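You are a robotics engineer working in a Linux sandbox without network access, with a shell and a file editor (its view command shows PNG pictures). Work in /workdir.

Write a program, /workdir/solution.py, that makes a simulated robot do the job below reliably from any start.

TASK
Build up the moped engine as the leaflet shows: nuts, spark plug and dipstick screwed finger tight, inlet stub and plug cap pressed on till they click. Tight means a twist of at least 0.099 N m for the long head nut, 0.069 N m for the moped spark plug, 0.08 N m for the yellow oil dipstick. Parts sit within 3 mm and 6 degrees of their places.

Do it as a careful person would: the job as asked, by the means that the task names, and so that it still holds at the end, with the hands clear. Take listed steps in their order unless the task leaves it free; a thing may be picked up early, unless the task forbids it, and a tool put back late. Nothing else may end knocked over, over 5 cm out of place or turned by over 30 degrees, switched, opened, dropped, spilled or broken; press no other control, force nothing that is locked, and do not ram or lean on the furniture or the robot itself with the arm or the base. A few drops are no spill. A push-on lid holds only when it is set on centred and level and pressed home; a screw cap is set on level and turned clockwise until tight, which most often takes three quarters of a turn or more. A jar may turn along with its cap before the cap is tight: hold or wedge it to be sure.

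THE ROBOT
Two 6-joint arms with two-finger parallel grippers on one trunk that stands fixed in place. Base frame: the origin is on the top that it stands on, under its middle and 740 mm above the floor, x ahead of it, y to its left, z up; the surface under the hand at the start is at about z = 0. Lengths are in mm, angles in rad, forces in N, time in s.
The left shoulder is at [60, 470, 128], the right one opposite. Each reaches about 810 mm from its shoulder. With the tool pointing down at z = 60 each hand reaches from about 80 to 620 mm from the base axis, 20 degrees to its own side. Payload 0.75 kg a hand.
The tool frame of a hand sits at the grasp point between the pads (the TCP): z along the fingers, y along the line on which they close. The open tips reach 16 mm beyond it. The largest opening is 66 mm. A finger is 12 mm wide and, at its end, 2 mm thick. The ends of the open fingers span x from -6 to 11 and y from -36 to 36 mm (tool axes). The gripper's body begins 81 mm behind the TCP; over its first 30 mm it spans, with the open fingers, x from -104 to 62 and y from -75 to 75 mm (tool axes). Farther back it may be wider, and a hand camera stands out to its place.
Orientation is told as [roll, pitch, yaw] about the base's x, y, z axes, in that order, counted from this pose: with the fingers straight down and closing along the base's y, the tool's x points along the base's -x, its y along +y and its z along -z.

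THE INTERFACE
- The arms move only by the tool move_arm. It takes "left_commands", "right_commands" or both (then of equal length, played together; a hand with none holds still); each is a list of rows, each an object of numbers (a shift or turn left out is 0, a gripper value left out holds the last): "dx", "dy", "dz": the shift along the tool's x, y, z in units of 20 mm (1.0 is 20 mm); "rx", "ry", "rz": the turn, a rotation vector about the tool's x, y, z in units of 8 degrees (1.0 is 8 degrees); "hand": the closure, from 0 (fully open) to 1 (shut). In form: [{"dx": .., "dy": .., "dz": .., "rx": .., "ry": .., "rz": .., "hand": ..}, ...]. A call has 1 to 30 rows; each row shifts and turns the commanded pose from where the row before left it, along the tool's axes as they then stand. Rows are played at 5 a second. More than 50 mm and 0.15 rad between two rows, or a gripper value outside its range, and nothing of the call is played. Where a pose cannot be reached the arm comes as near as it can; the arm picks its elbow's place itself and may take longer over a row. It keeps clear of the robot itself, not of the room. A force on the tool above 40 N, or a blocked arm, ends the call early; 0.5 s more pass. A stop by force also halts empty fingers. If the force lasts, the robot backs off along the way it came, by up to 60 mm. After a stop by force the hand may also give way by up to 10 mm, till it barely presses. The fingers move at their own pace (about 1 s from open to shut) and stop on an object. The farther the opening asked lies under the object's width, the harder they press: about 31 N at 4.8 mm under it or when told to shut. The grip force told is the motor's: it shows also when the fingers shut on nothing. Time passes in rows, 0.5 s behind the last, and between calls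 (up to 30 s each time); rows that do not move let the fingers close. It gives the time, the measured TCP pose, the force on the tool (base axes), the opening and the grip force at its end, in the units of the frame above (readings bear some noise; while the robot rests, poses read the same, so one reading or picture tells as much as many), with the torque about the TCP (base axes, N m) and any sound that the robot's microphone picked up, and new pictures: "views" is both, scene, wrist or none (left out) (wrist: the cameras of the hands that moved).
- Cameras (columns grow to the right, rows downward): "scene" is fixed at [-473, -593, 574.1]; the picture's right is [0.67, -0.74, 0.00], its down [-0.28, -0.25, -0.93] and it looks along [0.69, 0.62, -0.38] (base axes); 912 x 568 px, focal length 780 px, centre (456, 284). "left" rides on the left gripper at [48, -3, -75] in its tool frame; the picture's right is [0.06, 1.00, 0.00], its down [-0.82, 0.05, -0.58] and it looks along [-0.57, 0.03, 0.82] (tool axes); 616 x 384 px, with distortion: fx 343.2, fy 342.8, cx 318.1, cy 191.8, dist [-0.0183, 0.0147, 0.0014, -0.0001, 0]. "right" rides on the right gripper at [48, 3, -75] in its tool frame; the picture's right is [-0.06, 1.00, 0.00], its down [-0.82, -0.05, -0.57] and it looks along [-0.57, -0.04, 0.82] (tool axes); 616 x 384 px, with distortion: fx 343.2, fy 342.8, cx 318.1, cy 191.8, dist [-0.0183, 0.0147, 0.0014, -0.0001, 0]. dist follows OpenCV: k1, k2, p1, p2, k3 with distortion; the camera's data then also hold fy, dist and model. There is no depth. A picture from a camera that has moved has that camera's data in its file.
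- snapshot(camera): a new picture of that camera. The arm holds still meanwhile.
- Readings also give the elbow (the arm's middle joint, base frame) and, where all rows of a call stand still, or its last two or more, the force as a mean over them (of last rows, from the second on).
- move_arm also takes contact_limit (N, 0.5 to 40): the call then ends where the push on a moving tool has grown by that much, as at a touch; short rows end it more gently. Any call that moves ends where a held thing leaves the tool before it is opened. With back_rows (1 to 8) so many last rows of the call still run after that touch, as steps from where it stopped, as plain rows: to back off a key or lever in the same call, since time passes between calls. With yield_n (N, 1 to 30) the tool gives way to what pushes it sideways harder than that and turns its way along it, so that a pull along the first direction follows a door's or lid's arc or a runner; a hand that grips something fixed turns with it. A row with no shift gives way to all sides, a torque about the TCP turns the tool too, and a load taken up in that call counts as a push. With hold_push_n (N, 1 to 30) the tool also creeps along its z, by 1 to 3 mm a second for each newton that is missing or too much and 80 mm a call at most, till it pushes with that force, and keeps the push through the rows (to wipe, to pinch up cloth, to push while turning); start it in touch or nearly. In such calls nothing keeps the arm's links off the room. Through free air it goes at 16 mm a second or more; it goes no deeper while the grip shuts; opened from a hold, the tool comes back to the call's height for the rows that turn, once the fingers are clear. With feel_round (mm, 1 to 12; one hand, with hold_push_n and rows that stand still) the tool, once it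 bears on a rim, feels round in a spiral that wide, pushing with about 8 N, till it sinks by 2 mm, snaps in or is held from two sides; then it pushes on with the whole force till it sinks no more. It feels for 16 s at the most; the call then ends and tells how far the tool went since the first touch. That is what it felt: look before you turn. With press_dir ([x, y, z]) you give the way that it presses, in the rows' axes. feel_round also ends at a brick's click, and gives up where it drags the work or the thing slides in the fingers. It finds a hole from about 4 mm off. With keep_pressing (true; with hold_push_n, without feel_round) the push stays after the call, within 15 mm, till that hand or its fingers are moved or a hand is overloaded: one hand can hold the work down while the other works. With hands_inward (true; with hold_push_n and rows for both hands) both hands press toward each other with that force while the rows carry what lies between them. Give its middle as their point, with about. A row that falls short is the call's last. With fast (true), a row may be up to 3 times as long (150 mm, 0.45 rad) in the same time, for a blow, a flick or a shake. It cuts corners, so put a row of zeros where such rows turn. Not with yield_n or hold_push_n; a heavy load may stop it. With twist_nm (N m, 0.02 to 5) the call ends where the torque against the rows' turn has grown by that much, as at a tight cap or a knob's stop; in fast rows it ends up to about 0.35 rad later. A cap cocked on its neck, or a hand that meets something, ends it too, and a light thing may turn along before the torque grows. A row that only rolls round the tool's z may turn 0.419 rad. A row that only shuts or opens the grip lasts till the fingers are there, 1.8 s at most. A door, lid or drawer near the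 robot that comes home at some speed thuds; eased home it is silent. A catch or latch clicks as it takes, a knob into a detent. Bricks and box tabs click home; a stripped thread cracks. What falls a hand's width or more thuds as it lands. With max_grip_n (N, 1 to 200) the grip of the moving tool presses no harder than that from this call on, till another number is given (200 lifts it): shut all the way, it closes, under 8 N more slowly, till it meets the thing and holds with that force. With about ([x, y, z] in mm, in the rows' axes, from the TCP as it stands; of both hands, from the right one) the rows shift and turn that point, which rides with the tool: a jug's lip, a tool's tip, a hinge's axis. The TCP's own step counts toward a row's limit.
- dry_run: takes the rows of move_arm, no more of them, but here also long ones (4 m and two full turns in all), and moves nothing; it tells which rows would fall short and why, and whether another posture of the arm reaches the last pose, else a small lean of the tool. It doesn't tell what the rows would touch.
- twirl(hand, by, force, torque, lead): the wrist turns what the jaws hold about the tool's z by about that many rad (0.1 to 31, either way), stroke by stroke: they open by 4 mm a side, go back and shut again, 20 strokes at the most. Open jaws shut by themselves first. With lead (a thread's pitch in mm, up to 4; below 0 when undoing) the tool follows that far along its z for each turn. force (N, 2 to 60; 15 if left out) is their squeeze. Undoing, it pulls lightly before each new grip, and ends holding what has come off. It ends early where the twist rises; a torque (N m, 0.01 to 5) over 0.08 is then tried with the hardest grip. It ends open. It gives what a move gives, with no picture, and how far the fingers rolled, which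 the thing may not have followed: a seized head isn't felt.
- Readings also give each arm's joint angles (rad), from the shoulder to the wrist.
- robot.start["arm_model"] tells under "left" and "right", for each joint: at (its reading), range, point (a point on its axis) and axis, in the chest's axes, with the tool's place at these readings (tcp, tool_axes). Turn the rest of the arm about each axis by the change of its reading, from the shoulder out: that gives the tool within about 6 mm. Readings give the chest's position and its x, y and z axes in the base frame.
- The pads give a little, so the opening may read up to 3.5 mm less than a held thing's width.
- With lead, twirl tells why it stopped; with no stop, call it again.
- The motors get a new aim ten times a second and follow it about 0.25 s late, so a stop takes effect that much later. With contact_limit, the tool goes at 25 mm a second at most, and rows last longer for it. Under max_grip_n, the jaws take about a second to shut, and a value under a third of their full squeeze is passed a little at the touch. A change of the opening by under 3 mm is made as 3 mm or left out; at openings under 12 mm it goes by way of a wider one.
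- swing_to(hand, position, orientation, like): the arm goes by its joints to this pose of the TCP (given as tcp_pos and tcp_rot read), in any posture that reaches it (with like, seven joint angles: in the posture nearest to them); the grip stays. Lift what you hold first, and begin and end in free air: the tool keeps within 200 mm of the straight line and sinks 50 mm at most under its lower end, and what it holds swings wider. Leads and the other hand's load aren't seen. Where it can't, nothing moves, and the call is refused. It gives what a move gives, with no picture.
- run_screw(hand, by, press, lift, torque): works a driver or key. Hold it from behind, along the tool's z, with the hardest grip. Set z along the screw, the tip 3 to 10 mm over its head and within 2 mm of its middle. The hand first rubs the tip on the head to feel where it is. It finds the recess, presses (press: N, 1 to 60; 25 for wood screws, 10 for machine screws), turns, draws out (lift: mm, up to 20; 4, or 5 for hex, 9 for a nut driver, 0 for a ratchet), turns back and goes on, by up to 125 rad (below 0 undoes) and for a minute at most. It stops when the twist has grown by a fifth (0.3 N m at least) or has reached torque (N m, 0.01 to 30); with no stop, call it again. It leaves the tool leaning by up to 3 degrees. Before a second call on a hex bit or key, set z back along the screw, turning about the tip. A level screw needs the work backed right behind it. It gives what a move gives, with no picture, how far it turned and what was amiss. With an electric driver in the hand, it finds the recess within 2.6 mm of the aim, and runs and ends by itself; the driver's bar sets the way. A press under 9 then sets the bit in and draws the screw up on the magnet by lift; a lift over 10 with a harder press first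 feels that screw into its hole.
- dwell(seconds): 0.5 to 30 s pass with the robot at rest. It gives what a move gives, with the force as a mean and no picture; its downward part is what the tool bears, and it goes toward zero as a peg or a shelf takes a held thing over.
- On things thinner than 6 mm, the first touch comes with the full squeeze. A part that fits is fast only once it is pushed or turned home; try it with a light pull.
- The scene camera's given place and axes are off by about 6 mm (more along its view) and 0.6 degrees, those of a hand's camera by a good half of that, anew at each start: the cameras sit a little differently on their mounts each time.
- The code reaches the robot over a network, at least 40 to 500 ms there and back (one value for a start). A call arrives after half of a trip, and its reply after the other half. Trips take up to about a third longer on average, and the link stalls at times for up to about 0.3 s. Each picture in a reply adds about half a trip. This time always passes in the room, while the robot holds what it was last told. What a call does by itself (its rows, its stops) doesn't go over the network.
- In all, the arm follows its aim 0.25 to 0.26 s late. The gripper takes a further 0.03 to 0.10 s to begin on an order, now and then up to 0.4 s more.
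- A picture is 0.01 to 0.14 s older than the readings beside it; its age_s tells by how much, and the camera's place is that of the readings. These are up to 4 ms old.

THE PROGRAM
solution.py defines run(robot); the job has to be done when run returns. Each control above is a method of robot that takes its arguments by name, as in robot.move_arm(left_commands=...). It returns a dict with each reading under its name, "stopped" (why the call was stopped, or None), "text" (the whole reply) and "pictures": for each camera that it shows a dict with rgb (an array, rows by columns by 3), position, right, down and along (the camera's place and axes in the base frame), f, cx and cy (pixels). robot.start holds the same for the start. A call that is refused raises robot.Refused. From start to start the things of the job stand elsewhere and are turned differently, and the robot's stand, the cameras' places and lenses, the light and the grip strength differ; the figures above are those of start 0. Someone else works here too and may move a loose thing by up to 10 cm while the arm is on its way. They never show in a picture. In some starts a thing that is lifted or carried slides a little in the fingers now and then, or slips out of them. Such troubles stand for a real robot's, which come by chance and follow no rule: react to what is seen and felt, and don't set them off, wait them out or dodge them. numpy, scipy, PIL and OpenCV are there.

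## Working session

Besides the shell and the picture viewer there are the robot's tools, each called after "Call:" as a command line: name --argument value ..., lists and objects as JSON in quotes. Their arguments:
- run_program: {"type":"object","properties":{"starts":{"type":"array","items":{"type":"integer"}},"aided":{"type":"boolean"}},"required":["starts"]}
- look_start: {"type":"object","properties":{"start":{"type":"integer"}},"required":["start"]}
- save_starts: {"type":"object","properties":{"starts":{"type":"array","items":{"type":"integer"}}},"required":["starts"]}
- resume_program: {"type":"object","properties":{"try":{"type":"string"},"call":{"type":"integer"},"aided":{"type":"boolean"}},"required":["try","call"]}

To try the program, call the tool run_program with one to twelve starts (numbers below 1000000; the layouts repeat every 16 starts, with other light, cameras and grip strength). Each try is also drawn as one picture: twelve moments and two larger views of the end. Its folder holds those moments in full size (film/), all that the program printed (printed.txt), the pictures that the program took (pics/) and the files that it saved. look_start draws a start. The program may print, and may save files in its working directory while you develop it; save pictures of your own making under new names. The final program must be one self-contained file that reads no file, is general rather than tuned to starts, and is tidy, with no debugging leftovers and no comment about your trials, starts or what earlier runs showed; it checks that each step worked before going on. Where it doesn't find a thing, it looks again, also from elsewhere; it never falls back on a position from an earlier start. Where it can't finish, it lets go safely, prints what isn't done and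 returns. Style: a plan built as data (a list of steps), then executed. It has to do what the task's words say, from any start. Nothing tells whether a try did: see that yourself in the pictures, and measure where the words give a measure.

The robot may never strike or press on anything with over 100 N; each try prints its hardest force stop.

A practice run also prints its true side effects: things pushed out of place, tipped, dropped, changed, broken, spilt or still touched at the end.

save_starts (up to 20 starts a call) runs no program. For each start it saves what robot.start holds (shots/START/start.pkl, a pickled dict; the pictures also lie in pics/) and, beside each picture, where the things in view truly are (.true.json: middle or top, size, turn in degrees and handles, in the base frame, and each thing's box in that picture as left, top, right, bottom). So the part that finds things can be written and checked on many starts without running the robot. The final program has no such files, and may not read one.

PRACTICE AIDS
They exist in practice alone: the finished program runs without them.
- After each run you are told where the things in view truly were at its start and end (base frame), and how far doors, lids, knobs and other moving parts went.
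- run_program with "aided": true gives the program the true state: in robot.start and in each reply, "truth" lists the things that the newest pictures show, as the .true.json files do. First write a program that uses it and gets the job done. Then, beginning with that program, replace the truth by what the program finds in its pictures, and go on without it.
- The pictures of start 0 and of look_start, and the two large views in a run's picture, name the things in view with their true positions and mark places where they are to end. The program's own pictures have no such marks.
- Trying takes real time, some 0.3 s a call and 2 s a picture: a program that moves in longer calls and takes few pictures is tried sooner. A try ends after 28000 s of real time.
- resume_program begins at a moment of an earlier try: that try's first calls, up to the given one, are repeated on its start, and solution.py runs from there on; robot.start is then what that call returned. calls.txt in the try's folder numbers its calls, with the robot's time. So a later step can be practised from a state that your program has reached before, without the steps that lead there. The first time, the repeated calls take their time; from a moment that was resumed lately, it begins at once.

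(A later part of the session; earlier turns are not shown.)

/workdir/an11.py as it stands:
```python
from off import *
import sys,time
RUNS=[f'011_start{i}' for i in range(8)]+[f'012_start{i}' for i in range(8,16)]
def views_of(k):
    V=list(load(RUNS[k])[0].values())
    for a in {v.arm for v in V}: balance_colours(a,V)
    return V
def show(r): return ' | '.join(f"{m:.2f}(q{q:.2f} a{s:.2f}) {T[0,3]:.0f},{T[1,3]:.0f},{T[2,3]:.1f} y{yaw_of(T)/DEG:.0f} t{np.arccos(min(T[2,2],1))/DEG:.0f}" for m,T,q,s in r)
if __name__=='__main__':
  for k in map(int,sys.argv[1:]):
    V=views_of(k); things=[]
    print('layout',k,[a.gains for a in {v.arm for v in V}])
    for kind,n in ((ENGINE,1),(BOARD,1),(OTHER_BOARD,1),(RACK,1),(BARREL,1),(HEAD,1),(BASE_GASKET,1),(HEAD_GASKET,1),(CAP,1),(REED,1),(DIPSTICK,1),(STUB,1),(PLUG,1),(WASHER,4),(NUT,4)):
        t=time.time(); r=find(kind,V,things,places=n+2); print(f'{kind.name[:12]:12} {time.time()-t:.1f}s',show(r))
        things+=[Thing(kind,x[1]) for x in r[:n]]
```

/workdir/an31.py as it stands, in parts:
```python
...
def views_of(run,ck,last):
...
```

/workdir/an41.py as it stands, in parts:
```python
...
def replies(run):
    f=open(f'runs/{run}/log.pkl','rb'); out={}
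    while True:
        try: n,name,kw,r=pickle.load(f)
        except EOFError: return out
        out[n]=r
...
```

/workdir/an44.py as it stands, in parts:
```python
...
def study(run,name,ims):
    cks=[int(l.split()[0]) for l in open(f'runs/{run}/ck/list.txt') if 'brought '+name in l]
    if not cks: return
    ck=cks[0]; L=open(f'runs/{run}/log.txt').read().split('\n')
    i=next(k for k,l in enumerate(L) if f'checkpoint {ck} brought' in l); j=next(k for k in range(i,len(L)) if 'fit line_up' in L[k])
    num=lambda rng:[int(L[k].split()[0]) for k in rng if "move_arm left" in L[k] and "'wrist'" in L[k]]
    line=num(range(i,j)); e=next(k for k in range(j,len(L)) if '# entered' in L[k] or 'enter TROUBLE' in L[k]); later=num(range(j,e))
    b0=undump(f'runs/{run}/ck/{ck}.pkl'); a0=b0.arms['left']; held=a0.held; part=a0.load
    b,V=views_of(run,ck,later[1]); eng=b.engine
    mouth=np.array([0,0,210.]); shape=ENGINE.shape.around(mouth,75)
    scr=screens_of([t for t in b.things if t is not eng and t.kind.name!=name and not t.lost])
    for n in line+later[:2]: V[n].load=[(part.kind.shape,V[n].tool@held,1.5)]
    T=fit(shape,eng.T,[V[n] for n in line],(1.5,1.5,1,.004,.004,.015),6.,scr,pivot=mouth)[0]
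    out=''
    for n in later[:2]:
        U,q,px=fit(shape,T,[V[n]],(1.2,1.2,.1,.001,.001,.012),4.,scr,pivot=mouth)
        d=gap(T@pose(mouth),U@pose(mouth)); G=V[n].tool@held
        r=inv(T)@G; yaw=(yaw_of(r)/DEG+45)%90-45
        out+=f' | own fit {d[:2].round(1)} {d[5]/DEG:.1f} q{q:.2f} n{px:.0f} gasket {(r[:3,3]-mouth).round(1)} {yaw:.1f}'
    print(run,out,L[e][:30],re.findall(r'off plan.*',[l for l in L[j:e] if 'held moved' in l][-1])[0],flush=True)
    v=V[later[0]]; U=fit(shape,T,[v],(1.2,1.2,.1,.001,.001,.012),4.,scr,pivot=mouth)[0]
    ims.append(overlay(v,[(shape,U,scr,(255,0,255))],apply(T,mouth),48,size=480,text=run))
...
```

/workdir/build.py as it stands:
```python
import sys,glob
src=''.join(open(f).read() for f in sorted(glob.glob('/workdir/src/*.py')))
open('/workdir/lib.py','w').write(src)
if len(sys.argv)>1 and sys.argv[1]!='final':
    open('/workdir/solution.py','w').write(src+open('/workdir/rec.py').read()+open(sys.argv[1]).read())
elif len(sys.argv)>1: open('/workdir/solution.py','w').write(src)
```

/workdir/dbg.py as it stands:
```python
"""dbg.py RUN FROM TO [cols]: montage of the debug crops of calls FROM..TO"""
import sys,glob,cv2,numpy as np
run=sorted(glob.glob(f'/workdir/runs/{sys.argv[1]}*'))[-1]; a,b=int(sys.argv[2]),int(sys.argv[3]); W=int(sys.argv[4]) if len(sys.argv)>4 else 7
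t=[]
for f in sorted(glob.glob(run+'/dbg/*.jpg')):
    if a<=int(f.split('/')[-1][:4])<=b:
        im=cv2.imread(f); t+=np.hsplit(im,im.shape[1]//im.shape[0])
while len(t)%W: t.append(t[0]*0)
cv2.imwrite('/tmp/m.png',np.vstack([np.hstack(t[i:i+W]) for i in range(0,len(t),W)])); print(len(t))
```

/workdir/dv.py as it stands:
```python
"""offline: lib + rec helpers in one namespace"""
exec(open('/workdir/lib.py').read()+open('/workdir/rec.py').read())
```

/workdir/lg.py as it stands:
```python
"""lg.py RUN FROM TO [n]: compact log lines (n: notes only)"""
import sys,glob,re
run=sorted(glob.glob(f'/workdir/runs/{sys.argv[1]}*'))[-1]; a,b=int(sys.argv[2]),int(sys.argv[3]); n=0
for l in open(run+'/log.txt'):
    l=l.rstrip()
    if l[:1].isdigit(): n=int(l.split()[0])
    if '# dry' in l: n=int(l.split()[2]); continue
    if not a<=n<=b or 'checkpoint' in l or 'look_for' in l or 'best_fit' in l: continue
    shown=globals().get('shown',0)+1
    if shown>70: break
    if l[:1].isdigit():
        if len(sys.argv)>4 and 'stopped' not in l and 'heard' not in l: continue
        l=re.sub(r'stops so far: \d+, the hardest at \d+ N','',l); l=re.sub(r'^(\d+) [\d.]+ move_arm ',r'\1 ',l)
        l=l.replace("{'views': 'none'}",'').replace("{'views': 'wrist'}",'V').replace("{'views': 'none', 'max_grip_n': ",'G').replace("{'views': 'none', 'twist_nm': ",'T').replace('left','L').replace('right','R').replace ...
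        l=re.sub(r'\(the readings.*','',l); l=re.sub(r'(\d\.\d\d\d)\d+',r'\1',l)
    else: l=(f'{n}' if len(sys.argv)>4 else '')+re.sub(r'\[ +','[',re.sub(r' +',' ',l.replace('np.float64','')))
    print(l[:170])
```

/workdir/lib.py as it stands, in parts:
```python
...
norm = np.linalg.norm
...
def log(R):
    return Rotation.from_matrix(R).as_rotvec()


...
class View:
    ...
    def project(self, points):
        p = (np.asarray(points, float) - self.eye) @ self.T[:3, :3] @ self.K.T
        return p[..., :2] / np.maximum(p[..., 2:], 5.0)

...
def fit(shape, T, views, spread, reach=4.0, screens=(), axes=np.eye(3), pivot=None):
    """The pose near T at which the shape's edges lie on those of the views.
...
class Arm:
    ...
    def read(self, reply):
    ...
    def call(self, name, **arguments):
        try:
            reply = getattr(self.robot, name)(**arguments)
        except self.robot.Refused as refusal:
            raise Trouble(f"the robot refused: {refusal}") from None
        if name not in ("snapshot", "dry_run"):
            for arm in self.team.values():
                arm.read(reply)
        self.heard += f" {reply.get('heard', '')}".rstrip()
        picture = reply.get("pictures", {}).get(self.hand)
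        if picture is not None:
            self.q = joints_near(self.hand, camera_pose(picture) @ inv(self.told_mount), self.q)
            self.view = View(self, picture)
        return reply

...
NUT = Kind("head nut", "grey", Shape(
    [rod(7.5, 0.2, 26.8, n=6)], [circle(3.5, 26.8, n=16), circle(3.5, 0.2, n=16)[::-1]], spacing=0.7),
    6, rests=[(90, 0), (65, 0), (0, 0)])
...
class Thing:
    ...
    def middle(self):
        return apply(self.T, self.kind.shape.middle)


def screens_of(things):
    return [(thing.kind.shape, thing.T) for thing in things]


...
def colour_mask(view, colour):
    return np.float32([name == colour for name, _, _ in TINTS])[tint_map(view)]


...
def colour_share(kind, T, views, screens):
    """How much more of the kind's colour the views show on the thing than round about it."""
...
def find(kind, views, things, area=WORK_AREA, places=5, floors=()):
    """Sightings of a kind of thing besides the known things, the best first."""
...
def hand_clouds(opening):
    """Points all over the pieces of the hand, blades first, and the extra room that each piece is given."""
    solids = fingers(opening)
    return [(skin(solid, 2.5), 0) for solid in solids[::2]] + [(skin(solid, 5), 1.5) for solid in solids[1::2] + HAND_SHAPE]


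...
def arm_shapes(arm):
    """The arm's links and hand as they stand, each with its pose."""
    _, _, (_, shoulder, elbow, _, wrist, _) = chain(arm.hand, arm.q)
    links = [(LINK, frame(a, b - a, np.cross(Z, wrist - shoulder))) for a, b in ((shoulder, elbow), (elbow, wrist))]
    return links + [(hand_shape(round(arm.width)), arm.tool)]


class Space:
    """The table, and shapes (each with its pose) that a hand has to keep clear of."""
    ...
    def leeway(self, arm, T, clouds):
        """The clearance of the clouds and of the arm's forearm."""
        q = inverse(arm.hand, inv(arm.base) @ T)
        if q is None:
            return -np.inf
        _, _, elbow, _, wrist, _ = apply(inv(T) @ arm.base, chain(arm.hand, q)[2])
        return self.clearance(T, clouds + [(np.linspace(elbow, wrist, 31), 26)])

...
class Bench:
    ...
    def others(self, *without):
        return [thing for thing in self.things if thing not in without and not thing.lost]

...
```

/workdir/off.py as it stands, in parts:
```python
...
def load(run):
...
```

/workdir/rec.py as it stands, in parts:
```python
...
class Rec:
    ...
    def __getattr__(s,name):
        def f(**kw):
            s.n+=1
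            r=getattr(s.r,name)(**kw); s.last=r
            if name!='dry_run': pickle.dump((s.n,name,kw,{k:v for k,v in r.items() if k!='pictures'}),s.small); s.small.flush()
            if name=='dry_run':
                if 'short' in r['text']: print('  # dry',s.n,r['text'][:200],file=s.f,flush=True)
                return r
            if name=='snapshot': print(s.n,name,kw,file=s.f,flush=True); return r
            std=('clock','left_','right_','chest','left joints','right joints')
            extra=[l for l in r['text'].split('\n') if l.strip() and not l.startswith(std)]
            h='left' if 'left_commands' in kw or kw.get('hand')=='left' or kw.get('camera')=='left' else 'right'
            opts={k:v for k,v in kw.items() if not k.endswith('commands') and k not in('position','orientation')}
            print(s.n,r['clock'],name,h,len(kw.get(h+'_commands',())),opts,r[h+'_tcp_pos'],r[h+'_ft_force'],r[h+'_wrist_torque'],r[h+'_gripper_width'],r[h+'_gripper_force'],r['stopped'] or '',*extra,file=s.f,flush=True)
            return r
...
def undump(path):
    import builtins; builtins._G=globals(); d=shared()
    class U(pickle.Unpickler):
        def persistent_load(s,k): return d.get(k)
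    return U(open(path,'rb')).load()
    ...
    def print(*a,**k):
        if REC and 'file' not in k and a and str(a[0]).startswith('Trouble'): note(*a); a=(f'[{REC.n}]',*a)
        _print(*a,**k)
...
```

```bash
cd /workdir && python3 build.py && cat an41.py | head -20 && cat > an50.py <<'E'
from dv import *
import glob,sys,re
def replies(run):
    f=open(f'runs/{run}/log.pkl','rb')
    while True:
        try: yield pickle.load(f)
        except EOFError: return
# clearance between arms at the end of every witness look, and whether the next dry runs failed
import dv
for run in sorted(glob.glob('runs/03[357]_*')):
    run=run[5:]
    cks=sorted(int(os.path.basename(p)[:-4]) for p in glob.glob(f'runs/{run}/ck/*.pkl'))
    if not cks: continue
    b=undump(f'runs/{run}/ck/{cks[0]}.pkl')
    fails={int(l.split()[2]) for l in open(f'runs/{run}/log.txt') if '# dry' in l and 'other arm' in l}
    out=[]
    dv.AMPLE=80
    for n,name,kw,r in replies(run):
        if name=='snapshot' or n<cks[0]: continue
        for a in b.arms.values(): a.load=None; a.read(r)
        if kw.get('views')=='wrist':
            a=b.arms['left' if 'left_commands' in kw else 'right']
            c=Space(arm_shapes(a.other),table=False).leeway(a,a.tool,hand_clouds(round(a.width)))
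            if c<45: out.append(f"{c:.0f}{'!'*(n+1 in fails)}")
    print(run,' '.join(out))
E
OMP_NUM_THREADS=1 python3 an50.py 2>&1 | cut -c1-250
```

```text
from dv import *
def replies(run):
    f=open(f'runs/{run}/log.pkl','rb'); out={}
    while True:
        try: n,name,kw,r=pickle.load(f)
        except EOFError: return out
        out[n]=r
if __name__=='__main__':
    b=undump('runs/035_start8/ck/142.pkl'); R=replies('035_start8'); a=b.arms['left']
    for n in (146,148,151,152,153,154,155,156,165,166,167):
        a.read(R[n]); _,_,P=chain('left',a.q+a.offsets); P=apply(a.base,P); e,w=P[2],P[4]
        pts=e+(w-e)*np.linspace(0,1,61)[:,None]
        tops=apply(b.engine.T,np.array([(x,y,210) for x,y in STUDS]))
        d=norm(pts[:,None]-tops[None],axis=2); k=np.unravel_index(d.argmin(),d.shape)
        print(n,'elbow',e.round(),'wrist',w.round(),'min',d.min().round(1),'at',k[0]*5,'stud-axis',(tops[k[1]]-pts[k[0]]).round(), 'leant' in R[n]['text'],R[n]['left_elbow'])
033_start0 36 38 35 8 6 10 11 10 43 44 37 19 37 9 35 8 40 10 13 12 9 37 12 13 11
033_start1 12 34 7 41 5 40 33 38 36 8 4 33 7 11 34 9 7 10 13 17 10 9 12 12 15 12 9 9 36 9 12 10 8 9 12 10 12 11 8 8 9 37 37 45 31 20 38 31 22 41 33 20 38 23 38 26 42 33 17 40 36 35 16 21 36 23 33 14 35
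033_start2 12 38 12 40 42 31 8 13 10 10 12 10 10 10 9 13 9 41 11 11 9 12 13 13 13 11 42 44 8 10 7 40 10 7 12 10 10 8 7 8 13 43 9 7 8 10 12 11 8 10 8 11 7 13 11 5 6 11 7 10 8 7 9 7 7 10 7 11 7 9 7 31 31 20 35 20 42 23 28 17 44 34 20 11 7 12 16 9 9 37 
033_start3 33 33 14 44 37 40 34 33
033_start4 37 31 42 33 9 44 41 34 8 10 7 11 7 9 7 35 7 10 8 12 7 9 30 10 19 41 9 11 11 10 9 12 7 36 20 8 8 8 7 38 12 13 8 8 9 8 16 32 8 8 11 12 17 33 8 9 6 30 32 15 44 33 17 44 38 15 40 34 8 37 14 35 37 14 14 33 31 13 8
033_start5 23 36 36 36 34 43 32 44 38 15 28 9 33 8 32 4 32 8 7 10 9 34 32 21 42 35 18 40 42 25 36 21 42 32 14 34 10 41 39 33 24 45
033_start6 14 36 8 33 40 37 36 30 32 33 7 10 10 39 38 35 19 39 36 20 34 14 36 37 22 35 15 40 29 9 34 8 29 33 32 34 21
033_start7 31 10 24 38 38 39 14 11 35 9 10 33 9 34 10 34 14 36 27 8 10 35 13 34 31 8 9 35 14 35 29 12 13 35 8 10 34 9 14 34 36 12 39 15 15 13 17 18 28 43 28 42 27 44 26 43 28 43 28 43 18 33 19 38 40 32 19
035_start10 29 33 36 36 40 6 33
035_start11 15 43 9 42 35 27 34 39 30 19 27 35 36 43 40 41 42 42 43 8 33 32 31 36 19 41 36 18 43 39 24 30 15 38 37 12 36 13 14 39 19 19 41
035_start12 15 11 16 12 15 12 16 12 15 13 15 13 15 13
035_start13 12 33 39 41 40 41 34 29 14 31 14 29 14 28 13 30 10 29 12 29 13 28 13
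035_start14 42 20 19 19 20 35 37 12 39 6 11 9 13 37 22 39 30 13 34 31 31 31 31 30 29 31 20
035_start15 9 42 10 11 13 13 35 37 42 10 33 12 34 11 33 14 34 14 35 15 32 14 33 15 32 13
035_start8 33 28 30 8 38 39 29 28 28 7 42 44
035_start9 10
037_start0 37 39 26 12! 13!
037_start10 11 28 10 27
037_start12 27 12
037_start13 15 31 42 42 35
037_start14 16 17
037_start15 12 12 9 9 10 9 33 33 37 14 17 7 11 14 32 12 36 13 35
037_start8 29 38 40 30 39 37 9 8 9 9 12 8 8 11 8 9 9 11 8 12 8 9 8 9 8 8 10 8 33 8 34 8 33 36 22 37 35 18 45 38 19 41 33 22 41 29 34 22 40 13 12 34 20 45
037_start9 22 12 30 40 36 28 11 30 33 9 33
```

```bash
cd /workdir && grep -n "sight head nut" runs/037_start9/log.txt | tail -22 | cut -c1-200; cat runs/037_start9/ck/list.txt | tail -4; tail -9 runs/037_start9/printed.txt | cut -c1-200
```

```text
931:  # sight head nut 2 40.26892268629323 False [283. 346. 208.] -> [282.7 346.4 208.2] axis [0. 0. 1.]
938:  # sight head nut 6 150.26892268629322 True [283. 346. 208.] -> [361.9 442.3 199.9] axis [0.07 0.1  0.99]
942:  # sight head nut 3 40.26892268629323 False [362. 442. 200.] -> [361.9 442.3 199.9] axis [0.07 0.1  0.99]
952:  # sight head nut 14 300 True [283. 346. 208.] -> [ 43.3 124.  216.1] axis [-0.02 -1.   -0.03]
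957:  # sight head nut 3 40.26892268629323 False [ 43. 124. 216.] -> [ 43.3 124.  216.1] axis [-0.02 -1.   -0.03]
971:  # sight head nut 24 None True [283. 346. 208.] -> [ 490.1 -318.9  216.3] axis [-0.09 -0.99  0.12]
975:  # sight head nut 3 40.26892268629323 False [ 490. -319.  216.] -> [ 490.1 -318.9  216.3] axis [-0.09 -0.99  0.12]
987:  # sight head nut 6 150.26892268629322 True [283. 346. 208.] -> [185.8 227.9 198.3] axis [-0.21 -0.86  0.47]
991:  # sight head nut 3 40.26892268629323 False [186. 228. 198.] -> [185.8 227.9 198.3] axis [-0.21 -0.86  0.47]
1002:  # sight head nut 14 300 True [283. 346. 208.] -> [250.  355.3 195.8] axis [1.   0.03 0.02]
1007:  # sight head nut 3 40.26892268629323 False [250. 355. 196.] -> [250.  355.3 195.8] axis [1.   0.03 0.02]
1021:  # sight head nut 24 None True [283. 346. 208.] -> [  45.5 -109.   222.7] axis [ 0.18 -0.94  0.28]
1025:  # sight head nut 3 40.26892268629323 False [  45. -109.  223.] -> [  45.5 -109.   222.7] axis [ 0.18 -0.94  0.28]
1037:  # sight head nut 6 150.26892268629322 True [283. 346. 208.] -> [186.4 232.6 196.1] axis [-0.2  -0.86  0.46]
1041:  # sight head nut 3 40.26892268629323 False [186. 233. 196.] -> [186.4 232.6 196.1] axis [-0.2  -0.86  0.46]
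1052:  # sight head nut 14 300 True [283. 346. 208.] -> [360.2 442.4 200. ] axis [-0.06  0.11  0.99]
1057:  # sight head nut 3 40.26892268629323 False [360. 442. 200.] -> [360.2 442.4 200. ] axis [-0.06  0.11  0.99]
1070:  # sight head nut 24 None True [283. 346. 208.] -> [250.2 356.1 196.3] axis [-1.   -0.03 -0.02]
1075:  # sight head nut 3 40.26892268629323 False [250. 356. 196.] -> [250.2 356.1 196.3] axis [-1.   -0.03 -0.02]
1085:  # sight head nut 6 150.26892268629322 True [283. 346. 208.] -> [362.6 442.6 199.8] axis [-0.02  0.1   0.99]
1089:  # sight head nut 3 40.26892268629323 True [363. 443. 200.] -> [405.5 413.6  19. ] axis [ 0.08 -1.   -0.02]
1098:  # sight head nut 2 40.26892268629323 True [406. 414.  19.] -> [427.3 375.2   7. ] axis [ 0.02 -1.    0.02]
532 brought washer
559 mounted washer
594 brought head nut
682 mounted head nut
block@74 stub@126 dipstick@244 gasket@271 barrel@301 gasket@331 head@358 washer@398 washer@454 washer@514 washer@559 nut@682 [786] Trouble: the head nut is not to be found.
[873] Trouble: the head nut is not where it was.
[951] Trouble: the head nut is not to be found.
[1029] Trouble: the head nut is not to be found.
[1108] Trouble: the head nut is not to be found.
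[1129] Trouble: the head nut is not where it was.
[1144] Trouble: the fingers missed the head nut.
GAVE UP the head nut could not be mounted
```

```bash
cd /workdir && python3 lg.py 037_start9 682 800 n | cut -c1-170 | head -40; python3 dbg.py 037_start9 725 740 2
```

```text
682 # sits True [-0.1 -0.1 0.7] False
682 # pick head nut [335. 5. 6.] ((-6.1), 'right', 'z', 4, 'd', 3, 'open', 22, 'tilt', 15) 0.2s
682 # pick head nut [373. -18. 12.] ((-7.7), 'right', 'z', 4, 'd', 4, 'open', 22, 'tilt', 12) 0.3s
682 # pick head nut [321. -44. 18.] ((-4.6), 'right', 'z', 4, 'd', 5.5, 'open', 22, 'tilt', 0) 0.2s
682 # pick head nut [321. -44. 18.] ((-4.6), 'right', 'z', 4, 'd', 5.5, 'open', 22, 'tilt', 0) 0.2s
688 # sight head nut 2 40.26892268629323 True [321. -44. 18.] -> [321.5 -42.9 18.7] axis [-0.18 0.98 0.01]
688 # pick head nut [321. -43. 19.] ((-4.6), 'right', 'z', 4, 'd', 5.5, 'open', 22, 'tilt', 0) 0.2s
696 # held moved [0.4 0.5 -0.1] [0.7 -0.2 -0.1] off plan [0.5 0.5 -1.3] [0.7 -0.4 -0.1] q0.77
699 # held moved [-0.1 -0. 0.1] [-0.3 -0.1 -0. ] off plan [0.4 0.5 -1.3] [0.4 -0.5 -0.1] q0.62
702 # pick head nut [117. -11. 7.] ((-4.0), 'right', 'z', 4, 'd', 5.5, 'open', 26, 'tilt', 0) 0.2s
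706 # sight head nut 2 40.26892268629323 False [117. -11. 7.] -> [117. -10.8 6.5] axis [-0.19 0.98 0. ]
722 # sight head nut 6 150.26892268629322 True [117. -11. 7.] -> [-31.7 112.5 96.9] axis [-0.03 1. -0.05]
730 # sight head nut 3 40.26892268629323 False [-32. 113. 97.] -> [-31.7 112.5 96.9] axis [-0.03 1. -0.05]
749 # sight head nut 14 300 True [117. -11. 7.] -> [39.6 -112.3 216.6] axis [0.07 0.99 0.13]
755 # sight head nut 3 40.26892268629323 False [40. -112. 217.] -> [39.6 -112.3 216.6] axis [0.07 0.99 0.13]
4
```

View /tmp/m.png

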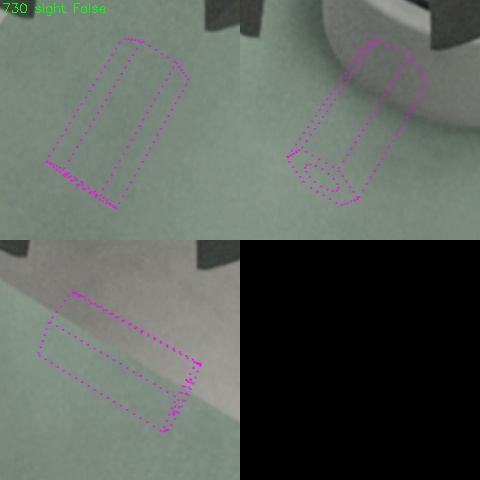

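```bash
cd /workdir && cat > an51.py <<'E'
from an31 import *
import dv
b,V=views_of('037_start9',682,722)
print(list(V)[-10:])
ims=[]
for n in list(V)[-8:][:4]:
    v=V[n]; uv=v.project(np.array([117,-11,7.])).astype(int)
    im=(255*(v.rgb/255.)**.7).astype(np.uint8); m=(colour_mask(v,'grey')*255).astype(np.uint8)
    im=np.pad(im,((100,100),(100,100),(0,0))); m=np.pad(m,100)
    x,y=np.clip(uv,0,(615,383))+100
    a=im[y-70:y+70,x-70:x+70]; c=np.dstack([m[y-70:y+70,x-70:x+70]]*3)
    ims.append(cv2.resize(np.vstack([a,c]),None,fx=2,fy=2))
cv2.imwrite('/tmp/m.png',np.hstack(ims)[:,:,::-1])
E
OMP_NUM_THREADS=1 python3 an51.py
```

```text
[696, 699, 704, 706, 710, 712, 716, 718, 720, 722]
```

View /tmp/m.png

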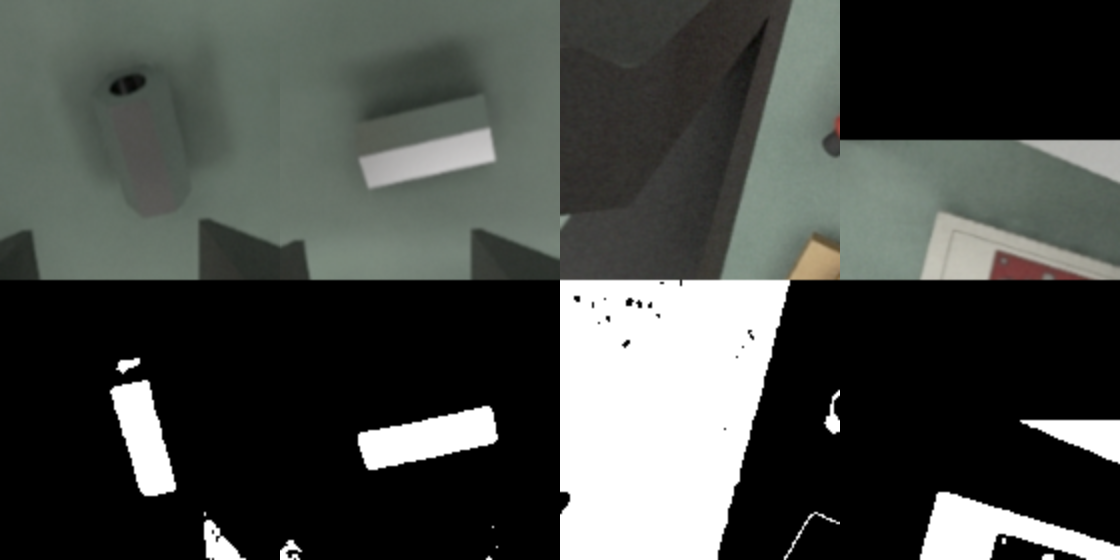

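```bash
cd /workdir && cat > an52.py <<'E'
from an31 import *
import dv
b,V=views_of('037_start9',682,722)
part=min((t for t in b.things if t.kind is NUT),key=lambda t:norm(t.middle-(321,-44,18)))
views=[V[704],V[706]]
scr=screens_of(b.others(part))
for s in find(NUT,views,b.others(part),((77,157),(-51,29)),3):
    q=fit(NUT.shape,s.T,views,(1,1,1,.01,.01,.01),1,scr)[1:]
    print(s.middle.round(1),s.T[:3,2].round(2),round(s.merit,2),round(s.weight),q,colour_share(NUT,s.T,views,scr))
E
OMP_NUM_THREADS=1 python3 an52.py; cat an12.py | head -50
```

```text
[116.6 -10.3   7.4] [ 0.2  -0.98 -0.03] 0.25 40 (np.float64(0.4902532322278512), np.float64(740.5268491482743)) 0.3549161053035161
from an11 import *
import json,glob
NAMES={BARREL:'cylinder barrel',HEAD:'cylinder head',BASE_GASKET:'green',HEAD_GASKET:'copper',CAP:'cap',REED:'reed',DIPSTICK:'dipstick',STUB:'stub',PLUG:'spark plug',WASHER:'washer',NUT:'nut'}
def truth(k):
    out=[]
    for f in glob.glob(f'shots/{k}/pics/*.true.json'):
        d=json.load(open(f)); d=d if isinstance(d,list) else d['things']
        for t in d:
            m=t.get('centre')
            if m is not None and not any(n==t['name'] and norm(np.array(m)-p)<2 for n,p in out): out.append((t['name'],np.array(m,float)))
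    return out
def crop(kind,f,V,things,good,size=160):
    T=f[1]; c=apply(T,kind.shape.middle); v=(best_views(c,V,screens_of(things)) or V)[0]; uv=v.project(c); sc=size/2/(max(38,kind.shape.radius*1.1)*v.f/v.depth(c))
    M=np.array([[sc,0,size/2-sc*uv[0]],[0,sc,size/2-sc*uv[1]]]); im=(255*(cv2.warpAffine(v.rgb,M,(size,size),flags=cv2.INTER_CUBIC)/255.)**.7).astype(np.uint8)
    for p in Edges(kind.shape,T,v,screens_of(things)).uv[::3]@M[:,:2].T+M[:,2]: cv2.circle(im,(int(p[0]),int(p[1])),0,(255,0,255))
    im=im[::-1,::-1].copy(); cv2.putText(im,f'{kind.name.split()[-1]} {f[0]*100:.0f}',(2,12),0,.42,(0,255,0) if good else (255,255,0)); return im
if __name__=='__main__':
  for k in map(int,sys.argv[1:]):
    V=views_of(k); things=[Thing(STAND,np.eye(4))]; tr=truth(k); line=[]; crops=[]; t0=time.time()
    for kind,n in ((ENGINE,1),(BOARD,1),(RACK,1),(BARREL,1),(HEAD,1),(BASE_GASKET,1),(HEAD_GASKET,1),(CAP,1),(DIPSTICK,1),(REED,1),(STUB,1),(PLUG,1),(WASHER,4),(NUT,4)):
        r=[(f.merit,f.T) for f in find(kind,V,things,places=2*n+3)]; s=kind.name.split()[-1][:4]+':'
        for j,f in enumerate(r[:n+1]):
            c=apply(f[1],kind.shape.corners); c=(c.min(0)+c.max(0))/2
            ok=kind not in NAMES or any(NAMES[kind] in nm and norm(c-p)<20 for nm,p in tr)
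            if kind in (BARREL,REED,DIPSTICK,NUT): crops.append(crop(kind,f,V,things,j<n))
            s+=('/' if j==n else ',' if j else '')+f'{f[0]*100:.0f}'+('' if ok==(j<n) or kind not in NAMES or kind is CAP else f'!({c[0]:.0f},{c[1]:.0f})')
        line.append(s); things+=[Thing(kind,x[1]) for x in r[:n]]+([Thing(NEXT_JOB,r[0][1]),Thing(LEAFLET,find_leaflet(Thing(ENGINE,r[0][1]),V))] if kind is ENGINE else [])
    st=[t for t in things if t.kind in (ENGINE,BOARD,RACK,BARREL,HEAD)]; L=levelling(st); line.append(str(np.array([(L@t.T)[2,3] for t in st+[t for t in things if t.kind in(BASE_GASKET,PLUG,WASHER,NUT)]]).round(1)))
    print(k,f'{time.time()-t0:.0f}s',' '.join(line),flush=True)
    cv2.imwrite(f'/tmp/crops{k}.png',np.hstack((crops+[crops[0]*0]*11)[:11])[:,:,::-1])
    pickle.dump([(t.kind.name,t.T) for t in things],open(f'/tmp/things{k}.pkl','wb'))
```

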